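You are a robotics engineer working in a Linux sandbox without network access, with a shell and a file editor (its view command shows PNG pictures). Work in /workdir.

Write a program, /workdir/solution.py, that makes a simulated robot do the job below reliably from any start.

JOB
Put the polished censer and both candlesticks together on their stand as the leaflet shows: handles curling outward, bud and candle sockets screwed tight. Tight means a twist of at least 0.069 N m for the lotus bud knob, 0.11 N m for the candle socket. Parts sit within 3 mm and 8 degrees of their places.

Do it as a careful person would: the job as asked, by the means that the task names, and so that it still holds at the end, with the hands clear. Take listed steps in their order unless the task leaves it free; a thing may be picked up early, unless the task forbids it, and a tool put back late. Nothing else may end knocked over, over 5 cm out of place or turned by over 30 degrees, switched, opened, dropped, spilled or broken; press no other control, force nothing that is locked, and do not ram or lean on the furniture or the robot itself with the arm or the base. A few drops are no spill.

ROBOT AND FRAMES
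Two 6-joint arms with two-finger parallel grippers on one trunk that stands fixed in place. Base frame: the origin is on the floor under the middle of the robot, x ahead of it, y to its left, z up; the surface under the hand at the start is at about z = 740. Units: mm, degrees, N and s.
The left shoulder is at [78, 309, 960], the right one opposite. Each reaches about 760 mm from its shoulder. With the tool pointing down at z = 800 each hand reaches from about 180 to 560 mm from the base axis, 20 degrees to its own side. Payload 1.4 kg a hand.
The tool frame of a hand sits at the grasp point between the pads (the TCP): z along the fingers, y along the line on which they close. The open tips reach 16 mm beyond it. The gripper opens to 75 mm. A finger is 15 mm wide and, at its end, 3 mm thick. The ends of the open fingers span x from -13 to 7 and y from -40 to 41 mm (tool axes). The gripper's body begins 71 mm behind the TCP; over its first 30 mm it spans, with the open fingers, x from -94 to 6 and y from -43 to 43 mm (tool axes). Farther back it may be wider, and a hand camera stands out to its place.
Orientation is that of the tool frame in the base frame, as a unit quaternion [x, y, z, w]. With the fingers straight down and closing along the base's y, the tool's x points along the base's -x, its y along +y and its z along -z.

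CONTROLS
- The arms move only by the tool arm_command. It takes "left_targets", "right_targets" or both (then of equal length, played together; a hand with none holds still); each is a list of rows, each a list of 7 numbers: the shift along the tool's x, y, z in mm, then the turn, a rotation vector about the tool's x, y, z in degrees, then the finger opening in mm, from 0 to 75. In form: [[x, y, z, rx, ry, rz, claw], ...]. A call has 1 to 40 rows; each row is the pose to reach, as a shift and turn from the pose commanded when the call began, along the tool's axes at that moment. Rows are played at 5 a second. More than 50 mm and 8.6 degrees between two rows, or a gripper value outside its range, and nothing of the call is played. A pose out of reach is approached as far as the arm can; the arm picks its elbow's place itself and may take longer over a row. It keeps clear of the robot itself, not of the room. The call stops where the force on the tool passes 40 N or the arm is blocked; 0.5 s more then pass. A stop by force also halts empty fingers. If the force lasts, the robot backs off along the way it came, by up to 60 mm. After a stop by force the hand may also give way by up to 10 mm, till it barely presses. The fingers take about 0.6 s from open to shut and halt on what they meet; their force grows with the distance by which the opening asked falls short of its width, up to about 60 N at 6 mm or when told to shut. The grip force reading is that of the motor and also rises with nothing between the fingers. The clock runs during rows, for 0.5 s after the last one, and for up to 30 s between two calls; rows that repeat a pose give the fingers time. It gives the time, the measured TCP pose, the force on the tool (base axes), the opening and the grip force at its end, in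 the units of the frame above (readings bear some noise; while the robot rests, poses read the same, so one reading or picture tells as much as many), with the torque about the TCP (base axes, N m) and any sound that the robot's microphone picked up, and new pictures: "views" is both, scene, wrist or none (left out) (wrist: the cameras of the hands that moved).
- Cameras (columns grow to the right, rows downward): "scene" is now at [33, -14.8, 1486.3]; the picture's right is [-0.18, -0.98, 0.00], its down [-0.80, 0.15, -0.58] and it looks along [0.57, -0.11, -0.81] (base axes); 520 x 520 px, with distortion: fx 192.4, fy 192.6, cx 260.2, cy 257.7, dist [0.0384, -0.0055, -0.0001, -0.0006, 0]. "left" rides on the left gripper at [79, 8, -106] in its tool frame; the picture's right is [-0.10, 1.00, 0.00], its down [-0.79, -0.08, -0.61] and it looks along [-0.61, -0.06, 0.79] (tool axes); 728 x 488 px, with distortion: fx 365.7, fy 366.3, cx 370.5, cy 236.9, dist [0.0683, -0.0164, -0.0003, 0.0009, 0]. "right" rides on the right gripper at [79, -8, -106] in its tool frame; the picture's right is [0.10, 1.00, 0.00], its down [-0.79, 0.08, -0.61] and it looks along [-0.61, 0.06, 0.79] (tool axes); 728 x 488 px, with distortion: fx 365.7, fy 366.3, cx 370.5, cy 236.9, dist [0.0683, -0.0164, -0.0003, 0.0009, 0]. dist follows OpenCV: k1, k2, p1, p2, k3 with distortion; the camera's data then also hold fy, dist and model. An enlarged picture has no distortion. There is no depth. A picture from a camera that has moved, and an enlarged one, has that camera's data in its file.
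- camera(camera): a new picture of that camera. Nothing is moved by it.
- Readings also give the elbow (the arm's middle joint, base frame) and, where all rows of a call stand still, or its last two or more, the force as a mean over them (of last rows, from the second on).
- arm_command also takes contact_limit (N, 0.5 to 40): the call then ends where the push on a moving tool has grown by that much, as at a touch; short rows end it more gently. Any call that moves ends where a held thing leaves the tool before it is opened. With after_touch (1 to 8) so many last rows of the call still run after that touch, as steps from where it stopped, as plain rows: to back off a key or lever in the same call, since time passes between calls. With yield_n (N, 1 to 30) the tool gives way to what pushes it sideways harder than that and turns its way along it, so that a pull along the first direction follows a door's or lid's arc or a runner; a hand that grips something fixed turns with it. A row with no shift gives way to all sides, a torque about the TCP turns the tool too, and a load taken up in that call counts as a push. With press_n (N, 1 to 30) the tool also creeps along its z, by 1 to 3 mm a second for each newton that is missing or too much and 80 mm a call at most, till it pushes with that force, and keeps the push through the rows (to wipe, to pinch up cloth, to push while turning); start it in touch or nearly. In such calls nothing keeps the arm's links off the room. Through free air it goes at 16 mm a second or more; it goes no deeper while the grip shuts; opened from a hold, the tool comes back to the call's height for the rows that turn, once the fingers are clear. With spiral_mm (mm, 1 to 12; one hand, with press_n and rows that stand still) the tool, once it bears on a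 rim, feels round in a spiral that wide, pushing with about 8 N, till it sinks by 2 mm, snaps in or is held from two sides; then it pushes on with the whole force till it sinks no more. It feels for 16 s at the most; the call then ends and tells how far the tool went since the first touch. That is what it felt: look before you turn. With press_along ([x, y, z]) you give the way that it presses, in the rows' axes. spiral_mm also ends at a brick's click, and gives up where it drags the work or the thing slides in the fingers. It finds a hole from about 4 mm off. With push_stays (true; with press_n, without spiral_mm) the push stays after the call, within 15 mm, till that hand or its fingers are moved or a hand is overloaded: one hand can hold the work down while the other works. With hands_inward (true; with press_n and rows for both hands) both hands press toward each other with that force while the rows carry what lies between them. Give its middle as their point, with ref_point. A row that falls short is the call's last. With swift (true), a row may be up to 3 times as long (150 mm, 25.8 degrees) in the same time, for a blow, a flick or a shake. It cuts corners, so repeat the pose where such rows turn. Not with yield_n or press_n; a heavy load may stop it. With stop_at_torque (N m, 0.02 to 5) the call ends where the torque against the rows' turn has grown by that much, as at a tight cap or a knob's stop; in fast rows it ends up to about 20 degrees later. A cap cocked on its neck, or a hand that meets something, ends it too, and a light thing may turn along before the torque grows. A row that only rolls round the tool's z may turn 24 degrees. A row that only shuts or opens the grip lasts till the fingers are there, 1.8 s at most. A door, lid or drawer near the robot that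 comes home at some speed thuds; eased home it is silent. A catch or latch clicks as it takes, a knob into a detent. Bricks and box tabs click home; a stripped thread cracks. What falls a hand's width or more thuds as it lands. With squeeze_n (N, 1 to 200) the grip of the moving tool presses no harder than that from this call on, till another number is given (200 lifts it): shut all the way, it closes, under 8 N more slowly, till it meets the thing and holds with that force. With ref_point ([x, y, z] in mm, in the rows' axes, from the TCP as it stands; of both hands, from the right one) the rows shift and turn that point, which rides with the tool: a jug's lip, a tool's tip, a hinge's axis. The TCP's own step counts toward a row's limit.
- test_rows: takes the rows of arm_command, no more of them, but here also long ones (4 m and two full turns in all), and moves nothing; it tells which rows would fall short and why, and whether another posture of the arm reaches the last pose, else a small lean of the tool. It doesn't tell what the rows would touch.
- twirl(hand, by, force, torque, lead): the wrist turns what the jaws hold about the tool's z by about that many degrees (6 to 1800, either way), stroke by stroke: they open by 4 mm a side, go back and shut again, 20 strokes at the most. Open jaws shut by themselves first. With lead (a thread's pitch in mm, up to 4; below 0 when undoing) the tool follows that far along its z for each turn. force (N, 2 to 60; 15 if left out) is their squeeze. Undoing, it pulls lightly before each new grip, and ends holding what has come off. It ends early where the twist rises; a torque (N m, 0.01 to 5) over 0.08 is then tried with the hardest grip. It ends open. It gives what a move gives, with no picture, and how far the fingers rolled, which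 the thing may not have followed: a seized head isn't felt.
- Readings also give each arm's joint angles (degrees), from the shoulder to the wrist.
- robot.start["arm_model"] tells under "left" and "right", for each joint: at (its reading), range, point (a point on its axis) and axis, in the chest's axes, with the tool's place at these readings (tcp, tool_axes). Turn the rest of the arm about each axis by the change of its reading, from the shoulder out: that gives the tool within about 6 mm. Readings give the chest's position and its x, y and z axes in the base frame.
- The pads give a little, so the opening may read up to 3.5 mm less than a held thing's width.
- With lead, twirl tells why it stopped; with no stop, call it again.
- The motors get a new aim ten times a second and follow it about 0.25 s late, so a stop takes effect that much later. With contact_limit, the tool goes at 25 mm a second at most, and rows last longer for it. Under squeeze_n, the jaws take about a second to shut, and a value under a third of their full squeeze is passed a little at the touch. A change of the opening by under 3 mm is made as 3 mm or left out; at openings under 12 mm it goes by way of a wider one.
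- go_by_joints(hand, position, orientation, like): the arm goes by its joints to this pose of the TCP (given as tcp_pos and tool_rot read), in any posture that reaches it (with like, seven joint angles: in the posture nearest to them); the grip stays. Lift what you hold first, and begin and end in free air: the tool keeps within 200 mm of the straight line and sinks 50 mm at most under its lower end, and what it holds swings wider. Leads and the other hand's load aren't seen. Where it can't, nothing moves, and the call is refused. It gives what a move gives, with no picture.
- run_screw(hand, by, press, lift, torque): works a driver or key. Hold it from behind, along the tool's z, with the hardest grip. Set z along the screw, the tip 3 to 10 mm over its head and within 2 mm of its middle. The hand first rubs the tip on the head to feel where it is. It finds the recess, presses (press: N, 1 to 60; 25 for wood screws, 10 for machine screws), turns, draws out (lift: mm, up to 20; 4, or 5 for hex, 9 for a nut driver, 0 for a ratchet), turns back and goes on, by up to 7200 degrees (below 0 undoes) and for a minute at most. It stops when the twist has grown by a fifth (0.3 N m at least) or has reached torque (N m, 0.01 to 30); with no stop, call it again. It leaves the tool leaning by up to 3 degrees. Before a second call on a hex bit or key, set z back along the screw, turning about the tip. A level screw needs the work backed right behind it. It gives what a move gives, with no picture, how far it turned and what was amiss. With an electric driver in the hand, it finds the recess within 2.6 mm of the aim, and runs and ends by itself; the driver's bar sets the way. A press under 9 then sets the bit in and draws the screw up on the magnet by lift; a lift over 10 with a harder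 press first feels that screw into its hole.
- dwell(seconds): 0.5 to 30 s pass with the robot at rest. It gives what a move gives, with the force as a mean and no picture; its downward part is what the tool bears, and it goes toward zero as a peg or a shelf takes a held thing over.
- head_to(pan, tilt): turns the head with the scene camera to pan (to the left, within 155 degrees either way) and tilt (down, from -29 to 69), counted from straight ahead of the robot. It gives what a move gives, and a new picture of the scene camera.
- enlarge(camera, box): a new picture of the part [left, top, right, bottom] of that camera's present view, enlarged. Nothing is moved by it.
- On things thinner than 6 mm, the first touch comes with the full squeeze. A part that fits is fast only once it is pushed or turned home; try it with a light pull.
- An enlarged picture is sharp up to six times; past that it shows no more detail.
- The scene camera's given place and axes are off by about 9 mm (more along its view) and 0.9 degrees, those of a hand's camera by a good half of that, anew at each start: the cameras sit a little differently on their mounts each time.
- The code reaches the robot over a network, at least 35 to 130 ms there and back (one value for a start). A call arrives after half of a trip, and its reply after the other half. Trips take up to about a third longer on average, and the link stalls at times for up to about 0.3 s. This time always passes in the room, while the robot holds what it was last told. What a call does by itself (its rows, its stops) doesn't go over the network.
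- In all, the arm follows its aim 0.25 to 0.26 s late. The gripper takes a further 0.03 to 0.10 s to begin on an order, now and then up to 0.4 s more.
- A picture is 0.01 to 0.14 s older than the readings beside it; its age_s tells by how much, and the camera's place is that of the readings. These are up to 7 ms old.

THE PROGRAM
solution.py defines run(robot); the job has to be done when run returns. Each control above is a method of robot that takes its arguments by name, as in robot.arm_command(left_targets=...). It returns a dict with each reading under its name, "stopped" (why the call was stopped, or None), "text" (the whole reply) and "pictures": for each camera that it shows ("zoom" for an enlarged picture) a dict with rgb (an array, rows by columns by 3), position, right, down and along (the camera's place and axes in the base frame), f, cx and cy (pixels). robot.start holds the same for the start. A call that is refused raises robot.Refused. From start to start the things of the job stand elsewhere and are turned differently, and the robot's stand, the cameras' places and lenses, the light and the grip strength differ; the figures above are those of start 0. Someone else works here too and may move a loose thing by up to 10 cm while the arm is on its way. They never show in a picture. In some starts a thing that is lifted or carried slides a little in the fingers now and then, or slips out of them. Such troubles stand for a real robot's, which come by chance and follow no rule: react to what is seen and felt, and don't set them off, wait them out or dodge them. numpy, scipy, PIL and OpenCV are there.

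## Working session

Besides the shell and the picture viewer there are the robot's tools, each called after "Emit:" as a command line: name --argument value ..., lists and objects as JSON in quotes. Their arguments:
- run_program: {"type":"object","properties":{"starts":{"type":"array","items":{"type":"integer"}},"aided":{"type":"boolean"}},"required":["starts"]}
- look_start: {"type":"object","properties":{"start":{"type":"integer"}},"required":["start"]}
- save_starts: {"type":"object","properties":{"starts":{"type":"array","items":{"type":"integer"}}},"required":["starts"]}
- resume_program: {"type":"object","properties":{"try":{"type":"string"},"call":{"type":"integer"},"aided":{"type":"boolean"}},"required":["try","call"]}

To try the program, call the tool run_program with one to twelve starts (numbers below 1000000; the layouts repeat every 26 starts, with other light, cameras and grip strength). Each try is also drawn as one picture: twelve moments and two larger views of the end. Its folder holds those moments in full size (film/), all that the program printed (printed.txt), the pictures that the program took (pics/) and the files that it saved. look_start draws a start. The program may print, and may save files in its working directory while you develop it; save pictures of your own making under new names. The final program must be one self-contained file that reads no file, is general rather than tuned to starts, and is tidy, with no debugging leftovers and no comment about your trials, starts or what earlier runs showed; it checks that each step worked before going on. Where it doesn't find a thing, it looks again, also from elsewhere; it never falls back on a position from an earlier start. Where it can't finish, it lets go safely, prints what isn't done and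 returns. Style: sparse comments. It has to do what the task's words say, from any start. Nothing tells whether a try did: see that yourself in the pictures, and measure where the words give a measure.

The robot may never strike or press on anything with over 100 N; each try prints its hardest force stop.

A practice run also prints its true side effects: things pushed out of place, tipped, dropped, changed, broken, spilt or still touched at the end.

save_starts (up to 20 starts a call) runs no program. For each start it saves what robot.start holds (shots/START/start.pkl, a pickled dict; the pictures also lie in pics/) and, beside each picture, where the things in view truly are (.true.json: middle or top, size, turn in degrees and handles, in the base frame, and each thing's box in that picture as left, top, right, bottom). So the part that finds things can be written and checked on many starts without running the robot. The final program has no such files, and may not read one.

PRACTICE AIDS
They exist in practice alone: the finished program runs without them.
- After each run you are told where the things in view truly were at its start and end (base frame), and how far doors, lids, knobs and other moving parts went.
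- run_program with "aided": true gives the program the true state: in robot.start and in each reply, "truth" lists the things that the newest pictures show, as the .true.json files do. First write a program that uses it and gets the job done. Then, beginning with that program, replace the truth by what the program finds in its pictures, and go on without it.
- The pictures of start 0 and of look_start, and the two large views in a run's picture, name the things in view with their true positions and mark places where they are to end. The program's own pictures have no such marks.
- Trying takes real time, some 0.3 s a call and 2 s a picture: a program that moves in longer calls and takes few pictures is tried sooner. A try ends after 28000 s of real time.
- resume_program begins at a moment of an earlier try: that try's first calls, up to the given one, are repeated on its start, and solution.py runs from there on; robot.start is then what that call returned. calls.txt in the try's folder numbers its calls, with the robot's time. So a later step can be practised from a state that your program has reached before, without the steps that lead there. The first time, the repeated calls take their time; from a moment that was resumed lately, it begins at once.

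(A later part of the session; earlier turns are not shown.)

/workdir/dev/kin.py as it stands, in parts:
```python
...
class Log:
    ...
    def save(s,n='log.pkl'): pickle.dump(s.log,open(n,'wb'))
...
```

```bash
cd /workdir; cat src/g_job.py src/h_run.py; cat dev/hooks.py dev/x7.py dev/x5.py dev/chaos.json build.py dev/lg.sh dev/st.py
```

```text
# ---------------------------------------------------------------- handling parts

# The least turn that takes each thread home, and the most that the arm's friction adds to the torque read, in N m.
THREAD, FREE_TWIST = dict(bud=2300, socket=1550), .12
# Where to try next for a seat, along the direction that the hand's camera sees worst.
DITHER = (0, 0, 1.4, -1.4, 2.8, -2.8)


def expect(bench, arm, thing, view):
    """Makes sure that the picture shows the thing where it should be, or else looks for it afresh."""
    if not (view.trusted and (present(thing) or thing.base and thing.base.home and present(thing, .3))):
        bench.forget(thing)
        bench.things += find(view, bench.things, arm.bodies())
        raise Trouble(f'the {thing.kind} is not where it was')


def grip(bench, thing, move):
    arm, kind = move.arm, thing.kind
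    rise = headroom(kind, thing.T)

    def grasp(sought=None):
        expect(bench, arm, thing, bench.look(arm, sought))
        return thing.T @ move.tool

    arm.opening = min(move.width + SPARE, 75)
    bench.travel(arm, arm.solve(shift(z=rise) @ thing.T @ move.tool))
    bench.slide(arm, shift(z=7) @ grasp(thing))
    T = grasp()
    arm.line_up(T @ shift(*PAD), shift(*PAD), 1, 2)
    arm.lower(T, np.eye(4))
    T = grasp()
    arm.fingers(0)
    note('picked', kind, between(T, arm.tool), arm.gap, move.width)
    if not -5 < arm.gap - move.width < 4.5:
        bench.forget(thing)
        raise Trouble(f'the {kind} is not between the fingers')
    off = between(shift(*PAD), inv(arm.tool) @ T @ shift(*PAD))
    arm.grip = arm.gripped = slipped(off[0], off[2], off[4]) @ inv(move.tool)


def lift(bench, arm, thing):
    arm.held, thing.base = thing, None
    thing.lifts += 1
    bench.withdraw(arm, 30)
    check_held(bench, arm, bench.look(arm))
    arm.gripped = arm.grip


def check_held(bench, arm, view):
    if arm.gap < 2 or not bench.look_at_held(arm, view):
        raise Trouble(f'the {arm.held.kind} has left the fingers')


def release(bench, arm, rise):
    arm.held = None
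    arm.rest(2)
    arm.fingers(arm.gap + SPARE)
    bench.withdraw(arm, rise)


def best_turn(bench, arm, T, rise, turning=False):
    """The symmetric copy of the held part's goal pose that suits the arm best."""
    thing = arm.held
    poses = T @ symmetries(thing.kind)
    costs = tool_costs(arm, poses @ inv(arm.grip), arm.gap, bench.relief(), rise, True)
    costs = for_turning(costs) if turning else costs
    if np.isinf(costs.min()):
        raise Trouble(f'the {thing.kind} cannot be put there as it is held')
    return poses[costs.argmin()]


def insert(bench, arm, seat):
    """Brings the held part over its seat, lines it up and lowers it till it sits."""
    thing, base, depth = arm.held, seat.base, seat.depth
    place = inv(base.T) @ best_turn(bench, arm, seat.pose, depth + 25, thing.kind in SCREWED)
    entry = 5.5 if depth > 11 else 4

    def goal(height):
        return shift(z=height) @ base.T @ place

    def measure():
        view = bench.look(arm)
        if not (view.trusted and any(present(t) for t in bench.things if t.chain()[-1] is base.chain()[-1])):
            raise Trouble(f'the {base.kind} is not where it was')
        check_held(bench, arm, view)
        if watched:
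            bench.look_across(arm, base)

    def height():
        return (arm.tool @ arm.grip - goal(0))[2, 3]

    def line_up(aside):
        for _ in range(3):
            measure()
            note('over', between(goal(depth), arm.tool @ arm.grip))
            before = arm.tool @ arm.grip
            arm.line_up(shift(*aside) @ goal(depth), arm.grip, .35, 5 if thing.kind in ROUND else .4)
            if norm(between(before, arm.tool @ arm.grip)[:3]) < 1.5:
                break

    bench.travel(arm, arm.solve(goal(depth + 25) @ inv(arm.grip)))
    # A hand's camera sees a handle between its fingers only edge-on.
    watched = thing.kind == 'handle' and bench.watch(arm)
    measure()
    for dither in DITHER:
        aside = dither * unit(np.cross(arm.tool[:3, 1], (0, 0, 1)))
        bench.slide(arm, shift(*aside) @ goal(depth + 6) @ inv(arm.grip), 5)
        line_up(aside)
        # The bowl tips if one of its ears is pressed.
        arm.lower(goal(depth - entry), arm.grip, 1 if thing.kind == 'handle' else 2)
        note('entry', between(goal(depth), arm.tool @ arm.grip))
        measure()
        note('entry', between(goal(depth), arm.tool @ arm.grip))
        if height() < depth - entry + 2:
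            if thing.kind in SCREWED:
                break
            bench.slide(arm, shift(*aside) @ goal(-2) @ inv(arm.grip), 4)
            arm.lower(goal(-3), arm.grip, 1)
            note('seated', between(goal(0), arm.tool @ arm.grip))
            if height() < 2:
                break
            if thing.kind == 'handle' and height() < 7:
                # A peg that jams aslant rights itself when it is let go.
                arm.fingers(arm.gap + 6)
                arm.fingers(0)
                arm.lower(goal(0), arm.grip, 0)
                break
        bench.slide(arm, goal(depth + 20) @ inv(arm.grip))
        arm.sync()
    else:
        raise Trouble(f'the {thing.kind} does not go in')
    thing.sit(base, place)


def screw(bench, arm, thing):
    """Turns the gripped part home in strokes, pressing down so that its base takes up the twist."""
    arm.held, width = None, arm.gap
    angles = np.arange(-77, 78, 7)
    tools = thing.T @ shift(z=1) @ rz(angles) @ inv(arm.grip)
    blocked = np.isinf(tool_costs(arm, tools, width, bench.relief([thing]), 6, True))
    first, last = angles[blocked & (angles < -1)].max(initial=-99), angles[blocked & (angles > 1)].min(initial=99)
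    angles, tools = (x[(angles > first) & (angles < last)] for x in (angles, tools))
    if np.ptp(angles) < 30:
        raise Trouble(f'there is no room to turn the {thing.kind}')
    back = arm.solve(tools)
    push = min(20, 68 / norm(between(fk(arm.hand, arm.q), fk(arm.hand, arm.q + arm.pushing(arm.q)))[:3]))
    arm.follow(arm.solve(shift(z=3) @ tools[angles < 1][::-1]), 3)
    limit = max(thing.turned, THREAD[thing.kind]) + 1200
    while thing.turned < limit:
        arm.fingers(width + SPARE + 2, 2)
        arm.follow(np.r_[back[:-1:2], back[[-1, -1]]], swift=True)
        arm.fingers(0, 3)
        if abs(arm.gap - width) > 3:
            bench.forget(thing)
            raise Trouble(f'the {thing.kind} has come off its thread')
        note('regrip', between(tools[-1], arm.tool).round(1))
        stroke = np.r_[back[[-1]], back[::-1], back[:1]]
        arm.follow(stroke, np.minimum(np.arange(1, len(stroke) + 1) / 3, 1) * push)
        thing.twists.append(arm.reply[f'{arm.hand}_torque'][2])
        thing.turned += np.ptp(angles)
        note('twist', len(thing.twists), round(thing.turned), push, thing.twists[-1], arm.reply[arm.hand + '_force'][2], between(tools[0], arm.tool)[:3].round(1))
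        arm.follow(np.array([arm.q] * 3), np.array([2, 1, 0]) * push / 3)
        gained = np.array(thing.twists[-2:]) - min(np.median(thing.twists), FREE_TWIST)
        if thing.turned > THREAD[thing.kind] and gained.min() > .08 and gained.mean() > .11:
            return
    raise Trouble(f'the {thing.kind} does not come tight')


def set_down(bench, arm, places, onward=0):
    """Sets the held part down at the best of these places."""
    thing = arm.held
    tools, costs = landings(arm, thing.kind, arm.grip, arm.gap, places, bench.relief(), True)
    costs += np.reshape(onward, (-1, 1, 1))
    if np.isinf(costs.min(initial=np.inf)):
        raise Trouble(f'the {thing.kind} cannot be set down as it is held')
    i, j, k = np.unravel_index(costs.argmin(), costs.shape)
    T = tools[i, j, k]
    bench.travel(arm, arm.solve(shift(z=25) @ T))
    bench.look(arm)
    bench.slide(arm, shift(z=5) @ T, 6)
    arm.lower(shift(z=-1.5) @ T, np.eye(4))
    note('set down', between(T, arm.tool), k, costs.min(), places[i][:3, 3])
    centre = apply(arm.tool @ arm.grip, thing.shape.mid * [1, 1, .5])
    thing.T = shift(*(centre - apply(places[i], thing.shape.mid * [1, 1, .5]))[:2]) @ places[i]
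    release(bench, arm, headroom(thing.kind, thing.T))


def put_away(bench, arm):
    """Puts the held part where it stands safely."""
    kind, relief = arm.held.kind, bench.relief()
    if kind == 'handle':
        seats = [s for s in handle_stations(bench.things) if occupant(bench.things, s) is None]
        costs = [tool_costs(arm, s.pose[None] @ inv(arm.grip), arm.gap, relief, 37, True)[0] for s in seats]
        if min(costs, default=np.inf) < np.inf:
            with suppress(Trouble):
                insert(bench, arm, seats[np.argmin(costs)])
                return release(bench, arm, 50)
    barred = near(np.array([t.T for t in bench.all('stand') if t is not arm.held]).reshape(-1, 4, 4))
    for lying in (True, False) if kind == 'handle' else (False, True)[:1 + (kind in LAID)]:
        with suppress(Trouble):
            places = free_places(bench, kind, relief, barred, lying)
            return set_down(bench, arm, places, norm(places[:, :2, 3] - arm.tool[:2, 3], axis=1) / 100)


def carry_out(bench, thing, move, seat):
    arm, kind = move.arm, thing.kind
    note('bring', kind, arm.hand, move.cost, thing.centre, move.places is not None)
    on_thread = kind in SCREWED and thing.base
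    grip(bench, thing, move)
    if not on_thread:
        lift(bench, arm, thing)
        if isinstance(move.places, np.ndarray):
            set_down(bench, arm, move.places, move.onward)
            if kind == 'stand':
                bench.survey()
            return
        insert(bench, arm, move.places or seat)
    if kind in SCREWED:
        screw(bench, arm, thing)
        thing.home = True
    release(bench, arm, headroom(kind, thing.T))
    if not (bench.look(arm).trusted and present(thing, .4)):
        bench.survey()
    note('DONE', kind, thing.score, thing.contrast, truth_of(kind))
# ---------------------------------------------------------------- the job

HARD = 6


def unfinished(bench):
    """The kinds of part that are not yet in place, in the leaflet's order."""
    return [kind for kind in STEPS if sum(t.home for t in bench.all(kind)) < NEEDED[kind]]


def let_go(bench, arm):
    """Leaves the hand open, empty and raised."""
    thing = arm.held
    if thing:
        arm.rest(4)
        if arm.gap > 2:
            with suppress(Trouble):
                bench.withdraw(arm, 30)
                put_away(bench, arm)
        if arm.held:
            thing.T = arm.tool @ arm.grip
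            bench.forget(thing)
    if arm.opening == 0:
        release(bench, arm, 40)


def choose(bench, kind):
    """The next move toward having the parts of this kind in place."""
    for absent in bench.missing('stand', 'block', *STEPS):
        if absent in ('stand', kind) or not bench.setbacks and kind == 'plinth':
            bench.hunt(absent)
    if kind == 'plinth' and bench.all('stand')[0].lifts < 4 and rehearse(bench) > HARD:
        with suppress(Trouble):
            return stand_move(bench)
    with suppress(Trouble):
        later = [t for t in hemmed_in(bench) if t.kind != kind or NEEDED[kind] > 1]
        return clear_away(bench, later, near(bench.all('stand')[0].T))
    return with_room(bench, kind)


def recover(bench):
    """Empties the hands and looks afresh."""
    for arm in bench.arms:
        arm.sync()
    for arm in bench.arms:
        let_go(bench, arm)
    bench.survey()


def assemble(bench):
    moves = record = 0
    while unfinished(bench) and bench.setbacks < 8 and moves < 25:
        moves += 1
        try:
            carry_out(bench, *choose(bench, unfinished(bench)[0]))
            if not unfinished(bench):
                bench.survey()
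        except Trouble as why:
            print(why)
            note('TROUBLE', why, truth_of((unfinished(bench) or ['bud'])[0]))
            bench.setbacks += 1
            for _ in range(3):
                with suppress(Trouble):
                    recover(bench)
                    break
        if sum(t.home for t in bench.things) > record:
            moves, record, bench.setbacks = 0, sum(t.home for t in bench.things), 0
        note(bench)


def run(robot):
    bench = Bench(robot)
    try:
        for arm in bench.arms:
            arm.sync()
        bench.survey()
        for arm in bench.arms:
            bench.calibrate(arm)
        assemble(bench)
    except (Trouble, robot.Refused) as why:
        print(why)
        with suppress(Trouble, robot.Refused):
            recover(bench)
    print('Not in place: ' + ', '.join(unfinished(bench)) if unfinished(bench) else 'The set is assembled.')
# ---- dev hooks
import sys,pickle,time,os
sys.path.insert(0,'/workdir/dev')
from PIL import Image
np.set_printoptions(precision=2,suppress=True,linewidth=200)
class _Rec:
    def __init__(s,robot): s._r=robot;s.start=robot.start;s.Refused=robot.Refused;s.n=0;s.last=robot.start;s.truth=robot.start.get('truth');s.t=0
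    def __getattr__(s,name):
        def f(**k):
            r=getattr(s._r,name)(**k);s.n+=1;s.last=r;s.t=r.get('time',s.t)
            if r.get('truth'): s.truth=r['truth']
            for l in r['text'].split('\n'):
                if any(w in l.lower() for w in('sound','heard','click','thud','crack','short','slid')): note('TEXT',l[:200])
            return r
        return f
_R=None;_log=open('log.txt','w',buffering=1)
_homes=[1]
def note(*a,across=None):
    if across: _overlay(across[0],across[1],[b for b in across[2].bodies() if b is not across[2].held],f'a{_R.n:04d}.jpg');pickle.dump(dict(rgb=across[0].rgb,f=across[0].f,c=across[0].c,T=across[0].T,bodies=[(getattr(b,'kind','handle'),b.T) for b in across[1]],tool=across[2].tool,gap=across[2].gap),open(f'across{_R.n:04d}.pkl','wb'))
    if isinstance(a[0],Bench):
        n=sum(t.home for t in a[0].things)
        if n!=_homes[0] or not os.path.exists('state_1.pkl'): _homes[0]=n;save_state(a[0],n)
        return
    print(f'[{_R.n} {_R.t:.0f}s c{time.process_time():.0f}]',*[f'{x:.2f}' if isinstance(x,float) else x for x in a],file=_log)
def _kind(t): return {'knob':'bud'}.get(t['name'].split()[-1],t['name'].split()[-1])
def truth_of(kind): return [(t['centre'],t['yaw'],t['tilt']) for t in _R.truth or () if _kind(t)==kind]
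def _overlay(view,bodies,others,name):
    im=view.rgb.copy()
    for b in bodies:
        l=outline(view,b,[*bodies,*others],1500)
        for p in l.u[::2]: cv2.circle(im,tuple(int(v) for v in np.round(p*16)),7,(255,0,255),-1,cv2.LINE_AA,4)
    Image.fromarray(im).save(name,quality=90)
_look=Bench.look
def _look2(self,arm,focus=None):
    T0=arm.tool;v=_look(self,arm,focus);seen=[t for t in self.things if t.seen>0 and t is not arm.held and t.kind!='leaflet']
    note('look',arm.hand,v.trusted,'d',between(T0,arm.tool).round(1),' '.join(f'{t.kind[:4]}{t.score:.2f}/{t.contrast:.1f}' for t in seen if t.seen>150))
    _overlay(v,seen,arm.bodies(),f'o{_R.n:04d}.jpg')
    return v
Bench.look=_look2
_held=Bench.look_at_held
def _offset(t):
    c=[x for x in _R.truth or () if _kind(x)==t.kind]
    if not c: return None,None
    x=min(c,key=lambda x:norm(t.centre-x['centre']));return t.centre-x['centre'],x['tilt']
def _held2(self,arm,v):
    g=arm.gripped;t=arm.held
    if 0: pickle.dump(dict(rgb=v.rgb,f=v.f,c=v.c,T=v.T,things=[(t.kind,t.T) for t in self.things if t is not arm.held],kind=t.kind,tool=arm.tool,q=arm.q,gap=arm.gap,grip=arm.gripped,hand=arm.hand,truth=_R.truth),open(f'held{_R.n:04d}.pkl','wb'))
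    ok=_held(self,arm,v)
    d,tl=_offset(t);ref=[o for o in (_offset(x)[0] for x in self.things if x is not t and x.seen>100 and x.kind!='leaflet' and x.score>.45) if o is not None]
    err=((d-np.median(ref,0))@arm.tool[:3,:3]).round(1) if d is not None and ref else None
    note('held',t.kind,'SLID' if g is not arm.gripped else '',f'gap {arm.gap} err(tool axes)',err,'tilt',round(float(tilt(t.T))),tl)
    _overlay(v,[x for x in self.things if (x.seen>0 or x is t) and x.kind!='leaflet'],arm.bodies()[:3],f'o{_R.n:04d}.jpg')
    return ok
Bench.look_at_held=_held2
def record(robot):
    global _R
    _R=_Rec(robot);return _R
def save_state(bench,name):
    ts=bench.things
    d=dict(n=_R.n,things=[(t.kind,t.T,ts.index(t.base) if t.base else None,{k:v for k,v in vars(t).items() if k in('home','turned','twists','lifts','place')}) for t in ts],
           arms=[{k:(ts.index(v) if isinstance(v,Thing) else v) for k,v in vars(a).items() if k not in('robot','reply')} for a in bench.arms],
           bench={k:v for k,v in vars(bench).items() if k not in('robot','things','arms')})
    pickle.dump(d,open(f'state_{name}.pkl','wb'));note('STATE',name)
def load_state(robot,path):
    d=pickle.load(open(path,'rb'));_R.n=d['n'];b=Bench.__new__(Bench);vars(b).update(d['bench']);b.robot=robot
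    b.things=[Thing(k,T) for k,T,_,_ in d['things']]
    for t,(_,_,i,x) in zip(b.things,d['things']): t.base=None if i is None else b.things[i];vars(t).update(x)
    b.arms=[]
    for x in d['arms']:
        a=Arm.__new__(Arm);vars(a).update(x);a.robot=robot;a.held=None if a.held is None else b.things[a.held];b.arms.append(a)
    return b
_play=Arm.play;_pl=open('plays.pkl','wb')
def _play2(self,aims,*a,**k):
    q0,a0=self.q,self.aim
    try: _play(self,aims,*a,**k)
    finally:
        pickle.dump(dict(n=_R.n,hand=self.hand,q0=q0,a0=a0,aims=np.array(aims),q=self.q,held=self.held and self.held.kind,grip=self.grip,by=[sys._getframe(i).f_code.co_name for i in(1,2,3)],tag=getattr(self,'tag',None),force=self.reply[self.hand+'_force'],torque=self.reply[self.hand+'_torque'],gap=self.gap),_pl);_pl.flush()
Arm.play=_play2

_survey=Bench.survey
def _survey2(self,*a,**k):
    before=list(self.things);v=_survey(self,*a,**k);_overlay(v,self.things,[],f's{_R.n:04d}.jpg')
    note('survey gone',[(t.kind,round(t.score,2),round(t.contrast,2)) for t in before if t not in self.things],'new',[t.kind[:4] for t in self.things if t not in before],'missing',list((NEEDED-Counter(t.kind for t in self.things)).elements()))
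    return v
Bench.survey=_survey2

_run=run
def run(robot): _run(record(robot))
import json,glob
PLAN=json.load(open('/workdir/dev/chaos.json'))
_chaos={}
_play3=Arm.play
def _play4(self,aims,*a,**k):
    t=self.held
    if t and t.kind in _chaos and sys._getframe(2).f_code.co_name=='swing':
        aims=np.array(aims);n=max(1,int(len(aims)*_chaos.pop(t.kind)))
        _play3(self,aims[:n]);self.opening=min(self.gap+6,75)
        _play3(self,aims[n:n+3]);self.opening=0
        _play3(self,[self.aim]*4)
        _R.enlarge(camera='scene',box=[60,60,460,460])
        note('CHAOS',t.kind,self.tool[:3,3],self.gap,truth_of(t.kind))
        raise Trouble('chaos')
    return _play3(self,aims,*a,**k)
Arm.play=_play4
def run(robot):
    robot=record(robot)
    def tcp(s): return np.r_[s['left_tcp_pos'],s['right_tcp_pos']]
    st=[t for t in robot.truth if _kind(t)=='stand'][0]['centre']
    def stand_of(s):
        for f in glob.glob(f'/workdir/shots/{s}/pics/*scene*.true.json'):
            d=json.load(open(f));d=d if isinstance(d,list) else d.get('things',d)
            return [t for t in d if _kind(t)=='stand'][0]['centre']
    s=min(range(16),key=lambda s:norm(np.subtract(stand_of(s),st)))
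    if norm(np.subtract(stand_of(s),st))<3: _chaos.update(PLAN.get(str(s),{}))
    note('layout',s,_chaos)
    _run(robot)
def run(robot):
    robot=record(robot)
    import glob
    best=None
    for f in glob.glob('/workdir/runs/*/state_*.pkl'):
        if f<'/workdir/runs/036': continue
        d=pickle.load(open(f,'rb'));a=Arm(robot,'left');b=Arm(robot,'right');e=norm(d['arms'][0]['q']-a.q)+norm(d['arms'][1]['q']-b.q)
        if best is None or e<best[0]: best=e,f
    B=load_state(robot,best[1]);note(best)
    assemble(B)
{"1": {"stem": 0.1, "socket": 0.4}, "4": {"handle": 0.3, "socket": 0.1}, "6": {"foot": 0.1, "stem": 0.1, "dish": 0.1}, "8": {"handle": 0.4, "foot":0.4}}
import glob,sys,re
def source(): return '\n\n'.join(open(f).read() for f in sorted(glob.glob('/workdir/src/*.py')))
if __name__=='__main__':
    s=source();open('/workdir/dev/sol.py','w').write(s)
    if sys.argv[1:]==['final']: open('/workdir/solution.py','w').write(re.sub(r'(?m)^ *note\(.*\n','',s))
    elif sys.argv[1:]: open('/workdir/solution.py','w').write(s+'\n\n'+open('/workdir/dev/hooks.py').read()+'\n\n'+open(f'/workdir/dev/{sys.argv[1]}.py').read())
#!/bin/bash
# usage: lg.sh run from to pattern
awk -v a=$2 -v b=$3 '{n=substr($1,2)+0} n>=a&&n<=b' /workdir/runs/$1/log.txt | grep -E "$4" | sed 's/s c[0-9]*\]/]/; s/err(tool axes)//; s/np.float64//g; s/\.0,/,/g; s/  */ /g' | cut -c1-${5:-150}
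import sys;sys.path.insert(0,'/workdir/dev')
from sol import *
import sol,pickle,time
np.set_printoptions(precision=2,suppress=True,linewidth=200)
sol.note=lambda *a,**k:None
def load(path):
    d=pickle.load(open(path,'rb'));b=Bench.__new__(Bench);vars(b).update(d['bench']);b.robot=None
    b.things=[Thing(k,T) for k,T,_,_ in d['things']]
    for t,(_,_,i,x) in zip(b.things,d['things']): t.base=None if i is None else b.things[i];vars(t).update(x)
    for t in b.things:
        if t.base and not hasattr(t,'place'): t.place=inv(t.base.T)@t.T
    b.arms=[]
    for x in d['arms']:
        a=Arm.__new__(Arm);vars(a).update(x);a.held=None if a.held is None else b.things[a.held];b.arms.append(a)
    return b
```

```bash
cd /workdir; for s in 1 4 6 8; do echo == $s; dev/lg.sh 041_start$s 0 9999 "across|TROUBLE|CHAOS" 170 | head -60; done
```

```text
== 1
[360 585] across 0.43 0.49 560.00 [ 0.1 -1.1 -0.4 -0. -0.1 -0. ] [ 1.3 0.4 -1.1 -0.4 0.3 -0. ]
[363 588] across 0.41 0.46 566.80 [ 0.1 -0.2 -0.2 -0. -0.1 0. ] [-0.1 -0.2 0.3 0.1 -0.2 -0.4]
[374 599] across 0.38 0.45 546.38 [-0. -0.8 0.1 -0. -0.1 0. ] [ 0.2 0.3 0. -0.3 -0. -0.1]
[379 604] across 0.39 0.48 549.98 [-0.1 -0.4 0.3 0. -0.1 0. ] [ 0.1 0.3 0.3 -0.3 0.1 0.1]
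[382 606] across 0.38 0.52 443.88 [-0.1 -0.1 0.4 0. -0.1 0. ] [ 0.3 -0.1 -0.3 0.1 0. 0.1]
[412 656] across 0.38 0.33 500.39 [ 0. -0.3 0.2 -0.1 -0. 0. ] [ 3.3 -0. -1.9 -0.3 1. -0.1]
[415 659] across 0.42 0.50 482.70 [ 0.4 2.1 -0.3 0. -0.1 0.1] [ 0.6 0. -1.9 -0.3 -2.8 -0.2]
[428 672] across 0.37 0.49 467.22 [ 0.4 2.5 -0.1 -0. -0.1 0.1] [-0.4 -0.1 0.9 -0.5 -0.4 -0.2]
[433 677] across 0.32 0.56 356.00 [ 0.3 2.7 0. -0.1 -0.1 0.1] [ 0. -0. 0.1 -0.4 0.3 -0.1]
[543 824] CHAOS stem [ 542.93 -367.44 856.91] 0.00 [([351, 428, 767.0], 118, 0), ([562, -366, 767.0], 153, 0)]
[543 824] TROUBLE chaos [([351, 428, 767.0], 118, 0), ([562, -366, 767.0], 153, 0)]
[756 1113] CHAOS socket [ 466.83 -258.62 789.43] 0.00 [([463, 548, 751.0], 160, 87), ([528, -258, 751.0], 0, 88)]
[756 1113] TROUBLE chaos [([463, 548, 751.0], 160, 87), ([528, -258, 751.0], 0, 88)]
== 4
[363 570] CHAOS handle [466.41 214.16 955.11] 0.00 [([458, 314, 779.0], -9, 0), ([492, 255, 756.0], -3, 89)]
[363 570] TROUBLE chaos [([458, 314, 779.0], -9, 0), ([492, 255, 756.0], -3, 89)]
[399 613] across 0.24 0.46 534.47 [-0.2 0.3 -1.1 0. 0. 0. ] [ 1.5 0.3 -0.8 -0.2 -0.8 -0.6]
[402 617] across 0.28 0.46 543.29 [-0.1 0.8 -1.1 -0. -0. 0. ] [ 1. -0. -1.3 0. -0.8 -0.1]
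[415 631] across 0.30 0.44 529.87 [-0.2 1.1 -0.9 -0.1 0. 0.1] [ 1.5 -0. -1.8 -0. -0.7 -0.2]
[420 636] across 0.34 0.45 523.37 [-0.5 0.3 -1.1 -0. 0. 0.1] [ 1.4 0. -1.6 -0.1 -0.7 -0.1]
[423 638] across 0.31 0.43 533.04 [-0.6 -0. -0.9 -0. 0. 0. ] [ 1.2 -0. -1.4 0. -0.7 0. ]
[435 651] across 0.32 0.42 530.50 [-0.3 0.7 -0.8 0. 0. 0.1] [ 1.1 0.1 -1.3 -0.1 -0.8 0.1]
[442 658] across 0.32 0.48 499.72 [-0.4 0.8 -0.7 -0. -0. 0.1] [ 1.2 -0.3 -1.4 0.4 -1.1 -0.4]
[447 663] across 0.33 0.43 537.06 [-0.6 0.2 -0.6 0. 0. 0.1] [ 0.7 0.1 -1.1 -0.1 -1. 0.1]
[453 669] across 0.33 0.44 533.34 [-0.3 0.9 -0.5 0. -0. 0.1] [ 1.1 -0. -1.3 0.1 -0.9 -0. ]
[457 673] across 0.31 0.45 536.06 [-0.3 0.8 -0.4 0. 0. 0.1] [ 1.1 0. -1.3 -0. -0.8 0. ]
[464 680] across 0.33 0.47 433.88 [-0.2 1.3 -0.4 -0. -0. 0.1] [ 0.6 0.1 -0.6 -0.2 -2.7 -0. ]
[487 715] TROUBLE the handle has left the fingers [([412, -71, 843.0], -85, 0), ([490, 254, 784.0], -47, 90)]
[538 778] TROUBLE the handle is not where it was [([412, -71, 843.0], -85, 0), ([377, 497, 747.0], 90, 69)]
[570 815] across 0.74 0.51 474.50 [-1.1 1.4 -0.2 -0. -0. 0.1] [ 0.7 0.1 -1.7 0. -0. 0.1]
[573 818] across 0.66 0.54 434.00 [-1.1 2.1 0.2 0. -0. 0.2] [-0.6 -0.1 0.3 0.3 0.3 -0.1]
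[581 826] across 0.69 0.51 440.29 [-0.9 2.1 0.3 0. -0. 0.1] [ 0.3 -0.1 0.6 0.3 1.9 0.1]
[585 830] across 0.63 0.52 328.15 [-1.5 2.1 0.3 0.1 -0. 0.1] [ 0.8 -0.1 -0.3 0.2 1. 0.1]
[612 878] across 0.40 0.52 517.25 [ 0. -0.3 -0.6 -0. -0.1 0. ] [ 1.1 -0. -2.5 -0.2 0.5 -0.2]
[615 882] across 0.46 0.51 489.73 [-0.6 0.4 -0.1 0.1 -0. -0. ] [ 0.3 -0.2 -0.7 -0.1 0.3 -0.7]
[626 894] across 0.44 0.53 509.71 [-0.4 0.4 0.1 0.1 -0.1 -0. ] [-0.1 -0.4 1.1 -0.1 1.1 -0.6]
[637 906] across 0.39 0.53 401.88 [-0.5 0.9 0.3 0.1 -0.1 0. ] [-0.2 -0.2 -0.7 -0.2 -0.4 -0.5]
[901 1285] TROUBLE the socket has left the fingers [([321, 217, 753.0], 113, 90), ([492, -338, 751.0], -161, 87)]
[936 1332] CHAOS socket [315.57 232.58 819.27] 0.00 [([380, 260, 751.0], 26, 88), ([492, -338, 751.0], -161, 87)]
[936 1332] TROUBLE chaos [([380, 260, 751.0], 26, 88), ([492, -338, 751.0], -161, 87)]
[1081 1599] TROUBLE no socket is within reach [([380, 260, 751.0], 26, 88), ([418, -132, 872.0], 140, 0)]
[1094 1613] TROUBLE no socket is within reach [([380, 260, 751.0], 26, 88), ([418, -132, 872.0], 140, 0)]
[1105 1623] TROUBLE no socket is within reach [([380, 260, 751.0], 26, 88), ([418, -132, 872.0], 140, 0)]
[1116 1634] TROUBLE no socket is within reach [([380, 260, 751.0], 26, 88), ([418, -132, 872.0], 140, 0)]
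[1127 1644] TROUBLE no socket is within reach [([380, 260, 751.0], 26, 88), ([418, -132, 872.0], 140, 0)]
[1138 1655] TROUBLE no socket is within reach [([380, 260, 751.0], 26, 88), ([418, -132, 872.0], 140, 0)]
[1149 1666] TROUBLE no socket is within reach [([380, 260, 751.0], 26, 88), ([418, -132, 872.0], 140, 0)]
[1160 1676] TROUBLE no socket is within reach [([380, 260, 751.0], 26, 88), ([418, -132, 872.0], 140, 0)]
== 6
[48 72] TROUBLE the plinth is not where it was [([557, 381, 751.0], -30, 0)]
[351 562] across 0.29 0.59 979.42 [ 0.5 -0.8 -0.8 0.1 -0. -0. ] [ 0.4 -0.8 -1. 0.3 -0.7 -1.7]
[354 566] across 0.32 0.56 989.88 [ 0.2 -0.2 -0.7 0.1 -0. -0. ] [ 0.4 0.2 -1.7 -0.8 0.3 -0.7]
[362 575] across 0.56 0.57 974.04 [-0.2 -0.5 -0.3 0. -0.1 -0. ] [ 0.7 -0.1 -1.9 -0.4 0.1 -0.7]
[378 593] across 0.55 0.57 980.45 [-0.3 -0.2 -0.3 0.1 -0.1 -0. ] [ 0.3 -0.1 -0.8 -0.4 0.5 -0.4]
[392 609] across 0.48 0.65 878.02 [-0.7 0.3 -0.1 0.1 -0.1 -0. ] [-0.2 -0.7 0.4 -0.1 -0.8 -1.8]
[421 655] across 0.39 0.27 718.77 [ 0.3 0.1 -0.6 -0. -0.1 -0. ] [ 0.3 0.8 0.1 -0.8 1.4 0.4]
[424 659] across 0.28 0.32 685.14 [-0.1 0.5 -0.1 0.1 0. 0. ] [ 0.2 -0.1 -0.1 -0. 1.2 -0.3]
[433 668] across 0.28 0.28 739.48 [-0.2 -0.5 0.1 0.1 -0. -0. ] [ 0.7 0.1 0.4 -0.3 2.6 -0.1]
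[438 673] across 0.28 0.29 720.06 [-0.3 -0.6 0.4 0.1 -0. 0. ] [ 0.5 0.1 0.1 -0.2 2.3 -0.1]
[443 678] across 0.28 0.32 613.30 [-0.1 -0.2 0.4 0.1 -0. 0. ] [ 0.3 -0.1 0.4 0.1 1.4 -0.2]
[471 728] across 0.55 0.60 943.02 [-0.2 0. -0. -0. -0. 0.1] [ 1.3 -0.3 -2.4 -0.3 2.1 -1. ]
[474 732] across 0.46 0.60 967.50 [-0.5 0.3 -0.1 0. -0.1 0. ] [-0.4 -0.1 0.4 -0.7 -0.1 -0.7]
[484 743] across 0.44 0.62 964.85 [-0.5 0.1 0.1 -0. -0. 0. ] [-0.1 -0. -0.5 -0.9 0.2 -0.9]
[498 759] across 0.35 0.68 846.46 [-0.1 0.3 -0.5 0. -0.1 0. ] [-0.1 -0.4 -0.1 -0.1 0.1 -0.9]
[505 769] TROUBLE no handle is within reach [([434, 198, 843.0], -94, 0), ([433, 110, 843.0], -89, 0)]
[539 825] across 0.42 0.55 526.44 [-0. 1.9 -0.5 0.2 -0.1 0. ] [-0.8 0.2 0.4 -0.1 -1.2 -0.1]
[542 829] across 0.41 0.51 532.08 [ 0.1 2.7 0. 0.1 -0.1 0.1] [ 0.4 -0. 0.4 0.1 -0.5 -0.1]
[552 840] across 0.40 0.56 528.08 [-0.2 2.4 0.4 0.2 -0.1 0. ] [-0.4 -0.2 -0. 0.3 0.4 -0. ]
[556 844] across 0.40 0.54 531.40 [-0.1 2.3 0.5 0.1 -0.1 0. ] [ 0.2 0. 0.8 -0.1 -0.2 -0. ]
[559 846] across 0.38 0.60 419.31 [-0.3 2.6 0.7 0.1 -0.1 0.1] [0.6 0. 0. 0. 0.1 0.3]
[586 888] CHAOS foot [352.61 426.23 906.82] 0.00 [([351, 426, 794.0], 124, 0), ([553, -227, 794.0], 110, 0)]
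[586 888] TROUBLE chaos [([351, 426, 794.0], 124, 0), ([553, -227, 794.0], 110, 0)]
[700 1036] CHAOS stem [349.12 269.47 864. ] 0.00 [([344, 271, 767.0], 112, 0), ([635, -13, 767.0], 170, 0)]
[700 1036] TROUBLE chaos [([344, 271, 767.0], 112, 0), ([635, -13, 767.0], 170, 0)]
[965 1359] TROUBLE the stem does not go in [([434, 48, 819.0], 82, 0), ([422, 278, 912.0], -159, 4)]
[1045 1459] CHAOS dish [476.33 545.3 861.64] 0.00 [([475, 545, 746.0], -34, 0), ([374, -130, 746.0], -154, 0)]
[1045 1459] TROUBLE chaos [([475, 545, 746.0], -34, 0), ([374, -130, 746.0], -154, 0)]
== 8
[56 79] TROUBLE the plinth is not between the fingers [([308, 148, 751.0], 145, 0)]
[367 598] CHAOS handle [512.41 197.82 952.77] 0.00 [([481, 435, 779.0], 8, 0), ([592, 333, 755.0], -173, 94)]
[367 598] TROUBLE chaos [([481, 435, 779.0], 8, 0), ([592, 333, 755.0], -173, 94)]
[406 647] across 0.33 0.52 583.35 [-0.1 -0.6 -0.3 -0. -0. -0. ] [ 0.8 0.5 -1.5 -0.6 0.4 -0.1]
[409 650] across 0.29 0.52 563.43 [-0.1 -0.1 0. -0.1 -0. 0. ] [ 1. -0.1 -1.4 0.2 0.5 0. ]
[415 657] across 0.30 0.51 552.41 [-0.5 0.5 -0.1 -0. -0.1 0. ] [ 1.2 -0.3 -1.9 0.4 0.4 -0.3]
[420 662] across 0.28 0.48 572.80 [-0.3 0.3 0.2 0. -0. 0. ] [ 1. -0. -1.3 0.1 0.7 0. ]
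[424 665] across 0.30 0.51 559.08 [-0.2 -0.1 0.2 -0. -0.1 0. ] [ 1.2 -0.1 -1.7 0.2 0.6 0.1]
[438 681] across 0.32 0.48 550.41 [-0.4 0.5 0.4 0. -0.1 0. ] [ 1.2 -0.3 -1.9 0.5 0.5 -0.2]
[443 686] across 0.31 0.51 560.12 [-0.5 -0.1 0.5 -0. -0. 0. ] [ 1.1 0. -1.8 0.1 0.4 0.1]
[448 690] across 0.31 0.50 564.88 [-0.4 0.3 0.6 -0. -0. 0. ] [ 1.1 -0.1 -1.4 0.2 0.5 0.1]
[453 695] across 0.30 0.49 553.22 [-0.5 0.8 0.6 -0. -0.1 0. ] [ 1.1 -0.3 -1.5 0.5 0.2 -0.3]
[458 700] across 0.32 0.49 591.51 [-0.2 0.8 0.8 0. -0. 0. ] [ 1.2 -0.1 -0.4 0.2 0.6 0. ]
[468 711] across 0.31 0.50 559.58 [-0.3 0.5 0.7 0. -0. 0. ] [ 1.2 -0.1 -1.7 0.2 0.5 0. ]
[476 720] across 0.33 0.49 556.24 [-0.4 0.9 0.9 0. -0. 0. ] [ 0.9 -0.3 -1.5 0.3 -0.1 -0.7]
[481 725] across 0.30 0.50 558.52 [-0.3 0.3 0.6 -0. -0. 0. ] [ 1.5 0. -1.4 -0. 0.4 0.1]
[494 739] across 0.31 0.49 558.62 [-0.2 0.7 0.9 0. -0. 0. ] [ 1.4 0. -1.6 0. 0.6 0.1]
[500 745] across 0.31 0.49 552.01 [-0.5 1.3 0.8 0. -0. 0. ] [ 1.2 -0.3 -1.7 0.4 0.1 -0.2]
[505 750] across 0.31 0.48 572.68 [-0.1 1.2 1. 0.1 -0. 0. ] [ 0.8 -0.4 -1.1 0.7 0.3 -0.2]
[512 757] across 0.32 0.50 558.49 [-0.3 1.4 1. 0. -0. 0. ] [ 1.3 -0. -1.9 0.2 0.7 0.2]
[516 761] across 0.31 0.50 543.84 [-0.4 1.5 1. 0. -0. 0.1] [ 1.3 -0.4 -1.9 0.6 0.2 -0.4]
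[518 764] TROUBLE the handle does not go in [([425, -45, 874.0], -90, 1), ([592, 333, 755.0], -173, 94)]
[531 789] across 0.68 0.50 412.90 [ 0.5 -0.2 -0.3 0. 0.1 -0. ] [ 0.6 0.3 -1.2 -0.4 -0.1 -0.1]
[534 792] across 0.65 0.50 406.50 [ 0.5 -0.4 -0.3 0.1 0.1 -0. ] [-0.3 0.1 1.1 -0.3 -1.3 -0.2]
[541 799] across 0.68 0.54 358.63 [ 0.9 -0.2 0.1 0.1 0.1 -0. ] [-0.4 0.2 2. -0.3 -1.3 0. ]
[550 808] across 0.70 0.54 409.26 [ 0.9 -0.1 0.6 0.1 0.1 -0. ] [ 0.4 0.2 0. -0.3 0.2 -0.1]
[562 822] across 0.73 0.51 397.26 [ 0.7 0.1 1.3 0.1 0. -0. ] [ 0.1 0.3 -0.8 -0.4 0.8 -0. ]
[567 827] across 0.70 0.49 423.90 [ 0.8 0.1 1.3 0.1 0. -0. ] [-0.4 0.1 0.8 -0.3 -1.7 -0.2]
[573 832] across 0.71 0.52 416.44 [ 1.2 0.1 1.5 0.1 0. -0. ] [ 0.2 0.1 0.5 -0.2 0.4 -0.2]
[582 842] across 0.70 0.53 397.21 [ 0.8 0.1 1.7 0.1 0. -0. ] [ 1.3 0.2 -1.2 -0.3 1.5 0. ]
[587 847] across 0.68 0.47 426.17 [ 0.8 0.3 2.1 0.1 0. -0. ] [-1.2 -0. 0.3 -0.1 -1. -0.2]
[592 851] across 0.72 0.50 411.12 [ 1. 0.2 1.9 0.1 0. -0. ] [-0. 0. 0.8 -0.2 -1.2 -0.3]
[596 855] across 0.73 0.51 396.99 [ 0.8 0.1 1.8 0.1 0. -0. ] [ 0.3 0. -1.1 -0. 1. -0.1]
[601 860] across 0.68 0.53 436.04 [ 0.8 0.1 1.8 0.1 0. -0. ] [-0.3 0. 0.2 -0.3 -0.6 -0.2]
[607 865] across 0.68 0.51 430.88 [ 1.1 0.3 2.1 0.1 0. -0. ] [ 0.1 0. 0.9 -0.3 -0.9 -0.3]
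[624 885] across 0.73 0.49 352.36 [ 0.6 0.2 2.1 0.1 0. -0. ] [ 0.2 0.1 -0.9 -0.2 1.3 -0.2]
[662 938] across 0.33 0.47 630.32 [-0.2 -0.8 -0.5 0. -0.1 -0. ] [ 0.3 0.5 -0.2 -0.7 -0.6 0. ]
[665 942] across 0.32 0.49 600.22 [-0.2 -1. -0.5 0. -0.1 -0. ] [ 0.5 0. -0.7 -0. 0. -0.1]
[681 960] across 0.31 0.47 606.11 [-0.1 0.3 0.2 0. -0.1 -0. ] [ 0.3 0. -0.7 -0.2 -0.1 -0.1]
[695 975] across 0.32 0.48 591.49 [-0.1 0.2 0.5 0. -0.1 0. ] [ 0.6 -0. -0.8 0. -0.1 -0.1]
[707 989] across 0.31 0.50 499.37 [-0.2 1.3 0.8 0. -0.1 0. ] [ 0.6 0. -0. 0.2 -0.5 0.5]
[768 1084] across 0.43 0.26 822.10 [-0.9 0.6 -0.3 -0. -0. 0. ] [ 3. 0.2 13. 0. 18.6 -0.3]
[771 1088] across 0.44 0.36 1122.09 [-0.2 1.9 -0.3 -0.1 -0. 0. ] [ 1.8 0.2 -4.8 -0.2 -1.4 -0.4]
[781 1098] across 0.46 0.28 1109.23 [-0. 1.7 0.2 0. -0.1 0. ] [-0.5 -0. 0.3 -0.1 -0.2 0.1]
[785 1102] across 0.45 0.28 1106.86 [-0.4 1.5 0.4 -0. -0.1 0. ] [-0.4 -0. 0.3 -0. -0.1 0.1]
[799 1118] across 0.45 0.49 1006.94 [ 0.2 2.4 0.6 0. -0.1 0.1] [-0.8 0.2 0.1 -0.3 -0. -0.6]
[825 1157] CHAOS foot [ 483.32 -108.4 855.32] 0.00 [([494, 257, 794.0], -154, 0), ([554, -108, 794.0], 118, 0)]
[825 1157] TROUBLE chaos [([494, 257, 794.0], -154, 0), ([554, -108, 794.0], 118, 0)]
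[896 1251] TROUBLE the left arm did not get to its goal [([467, 177, 799.0], -165, 15), ([425, -111, 812.0], 134, 0)]
[988 1371] TROUBLE the right arm stopped in row 7 (right hand): the held thing left the tool; the commanded pose is now the measured one [([531, 478, 767.0], 96, 0), ([45
[1054 1466] TROUBLE the stem is not where it was [([425, -111, 819.0], 37, 0), ([451, -168, 763.0], 169, 59)]
[1070 1486] TROUBLE the stem is not where it was [([425, -111, 819.0], 37, 0), ([451, -168, 763.0], 169, 59)]
[1088 1509] TROUBLE the stem is not where it was [([425, -111, 819.0], 37, 0), ([451, -168, 763.0], 169, 59)]
[1114 1540] TROUBLE the stem has left the fingers [([425, -111, 819.0], 37, 0), ([449, -168, 790.0], 166, 60)]
```

```bash
cd /workdir; ls runs/041_start4 | grep -v "^[oa]" | head -60; dev/lg.sh 041_start4 860 945 "." 170 | head -60
```

```text
calls.txt
film
film.png
log.txt
pics
plays.pkl
printed.txt
s0015.jpg
s0380.jpg
s0512.jpg
s0551.jpg
s0918.jpg
s0953.jpg
s1094.jpg
s1105.jpg
s1116.jpg
s1127.jpg
s1138.jpg
s1149.jpg
s1160.jpg
s1171.jpg
solution.py
state_10.pkl
state_11.pkl
state_12.pkl
state_13.pkl
state_14.pkl
state_2.pkl
state_3.pkl
state_4.pkl
state_5.pkl
state_6.pkl
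state_7.pkl
state_8.pkl
state_9.pkl
[864 1230] look left True d [-0.2 -0.2 -0.2 0. 0. -0. ] bloc0.81/0.6 stan0.68/0.4 hand0.49/0.4 foot0.73/0.8 dish0.66/0.7 plin0.53/0.4 bowl0.42/0.2 stem0.60/0.3 stem0.61/0
[864 1230] fits 677.62 0.79 [ 0.1 0. -0.2 0. -0.1 -0. ] 678.25 0.79 [ 0.1 0. -0.3 0. -0. -0.1]
[864 1230] held dish gap 53.5 [-0.8 0.7 -0.5] tilt 0 0
[864 1230] over [ 0.58 -1.53 5.69 -0.13 -0.05 -0.01]
[878 1248] entry [-1.39 0.26 -6.24 1.02 1.25 -0.03]
[879 1248] look left True d [ 0.1 -0.1 0.3 -0. 0. 0. ] bloc0.79/0.6 stan0.68/0.4 hand0.52/0.4 foot0.69/0.7 dish0.70/0.6 plin0.53/0.5 bowl0.42/0.1 stem0.71/0.2 stem0.58/0.
[879 1248] fits 636.91 0.76 [ 0.1 -0. -0.2 0. -0.1 -0. ] 636.06 0.76 [ 0.1 -0. -0.3 0. -0.1 -0.1]
[879 1248] held dish gap 53.5 [-0.7 -0.4 0. ] tilt 2 1
[879 1248] entry [-0.82 -0.03 -5.92 0.97 1.24 0. ]
[882 1254] seated [ 0.21 -0.25 0.2 0.13 0.06 0.07]
[886 1258] look left True d [-0.1 0.2 -1.1 0. 0.1 -0. ] bloc0.81/0.6 stan0.66/0.4 hand0.53/0.5 foot0.68/0.8 dish0.65/0.7 plin0.54/0.4 bowl0.43/0.2 stem0.65/-0.0 stem0.65/
[886 1258] DONE dish 0.73 0.51 [([398, 96, 853.0], 139, 0), ([418, -133, 853.0], -101, 0)]
[886 1258] STATE 13
[886 1258] bring socket left 12.24 [341.56 213.27 751.7 ] True
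[889 1271] look left True d [-0.4 -0.2 -2. 0. -0. 0.2] bloc0.80/1.0 stan0.61/0.2 foot0.70/0.9 stem0.66/0.9 sock0.64/0.8
[891 1274] look left True d [ 0.4 0.3 0.2 -0. -0.1 0.1] bloc0.84/1.0 stan0.64/0.1 foot0.66/0.6 stem0.60/0.8 sock0.67/0.8
[898 1282] look left True d [-0. -0. -0.3 0. -0. 0. ] bloc0.84/1.0 stan0.67/0.1 foot0.70/0.5 stem0.58/0.7 sock0.68/1.0
[899 1284] picked socket [-0.05 0.03 -0.7 0.15 0.31 -0.29] 21.80 22.00
[901 1285] look left True d [-0.1 0. 1. -0. 0. -0.1] bloc0.82/1.0 stan0.69/0.2 plin0.59/-0.5 stem0.36/0.6
[901 1285] fits -69.18 0.16 [ 0.2 0. 0.2 0. -0. 0.1] -42.36 0.21 [ 5.3 0.1 4.6 -0. 12.8 -0.1]
[901 1285] held socket SLID gap 22.8 [-28.5 4.7 -9.6] tilt 75 90
[901 1285] TROUBLE the socket has left the fingers [([321, 217, 753.0], 113, 90), ([492, -338, 751.0], -161, 87)]
[918 1300] inspect handle 313 0.50 0.72 0.59 [ 0. 0.1 0.1 -0.5 -1. -0.2]
[918 1300] inspect foot 394 0.65 0.67 0.71 [-0.1 0.2 -0.7 -0.2 0.3 -0. ]
[918 1300] inspect dish 891 0.72 0.58 0.76 [-0.1 -0.2 -0.2 0.5 0.2 -0. ]
[918 1300] inspect plinth 888 0.61 0.46 0.64 [-0.1 -0. -1.1 0. -0.1 -0.2]
[918 1300] inspect bowl 662 0.52 0.25 0.55 [-0. 0.1 -0.1 -0. -0. -1. ]
[918 1300] inspect bud 124 0.57 0.36 0.62 [ 0. 0.1 -0.1 -0.7 -0.3 -0. ]
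[918 1300] inspect stem 181 0.62 0.00 0.68 [-0.1 0.1 -0.4 -0.6 0.1 0. ]
[918 1300] inspect stem 171 0.68 -0.08 0.81 [-0. 0. -1. 0.1 0.1 -0. ]
[918 1300] inspect foot 406 0.70 0.84 0.71 [-0. -0. -0. 0.2 0.5 0. ]
[918 1300] inspect lid 355 0.53 0.49 0.65 [ 0. 0.3 -0.3 -0.8 0.6 0. ]
[918 1300] inspect handle 332 0.44 0.63 0.58 [ 0.1 -0. 1.6 0.4 -0.1 -0.2]
[918 1300] inspect dish 914 0.76 0.56 0.77 [ 0. -0.1 -0.3 -0.2 0.4 -0. ]
[918 1300] survey gone [] new ['sock'] missing []
[918 1300] STATE 13
[918 1300] bring socket left 13.60 [321.89 224.38 751.7 ] True
[921 1315] look left True d [-0.4 -0.3 -0.3 -0.1 -0. -0. ] bloc0.84/1.0 stan0.65/0.2 foot0.72/0.8 bowl0.51/0.6 stem0.68/0.9 sock0.66/0.7
[923 1318] look left True d [ 0. -0.2 -0.4 0. -0. -0.1] bloc0.83/1.0 stan0.68/0.2 foot0.71/0.5 stem0.62/0.8 sock0.66/0.8
[929 1324] look left True d [ 0.4 0.4 -0.1 -0. -0. 0.1] bloc0.82/1.0 stan0.69/0.2 foot0.72/0.6 stem0.61/0.8 sock0.71/1.0
[930 1326] picked socket [ 1.37 0.65 -0.04 0.15 0.35 -0.27] 21.10 22.00
[932 1328] look left True d [-0.3 -0.1 0.2 0. 0.2 -0.1] bloc0.85/1.0 stan0.73/0.2 foot0.73/0.9 stem0.67/0.9
[932 1328] fits 219.59 0.76 [ 0. -0.1 -0.7 0.4 -0.2 0.5] 228.65 0.78 [ 0.1 -0.2 -0.9 0.6 -0.3 0.7]
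[932 1328] held socket gap 21.1 [ 3.3 1.1 -4.1] tilt 87 87
[936 1332] CHAOS socket [315.57 232.58 819.27] 0.00 [([380, 260, 751.0], 26, 88), ([492, -338, 751.0], -161, 87)]
[936 1332] TROUBLE chaos [([380, 260, 751.0], 26, 88), ([492, -338, 751.0], -161, 87)]
```

```bash
cd /workdir; python - <<'E'
from PIL import Image
a=Image.open('runs/041_start4/s1094.jpg');print(a.size)
b=Image.open('runs/041_start4/o0901.jpg');c=Image.open('runs/041_start4/o0898.jpg')
W=1456;a=a.resize((W,int(a.size[1]*W/a.size[0])))
im=Image.new('RGB',(W,a.size[1]+488));im.paste(a,(0,0));im.paste(c,(0,a.size[1]));im.paste(b,(728,a.size[1]));im.save('/tmp/m.jpg',quality=88)
E
```

```text
(1943, 913)
```

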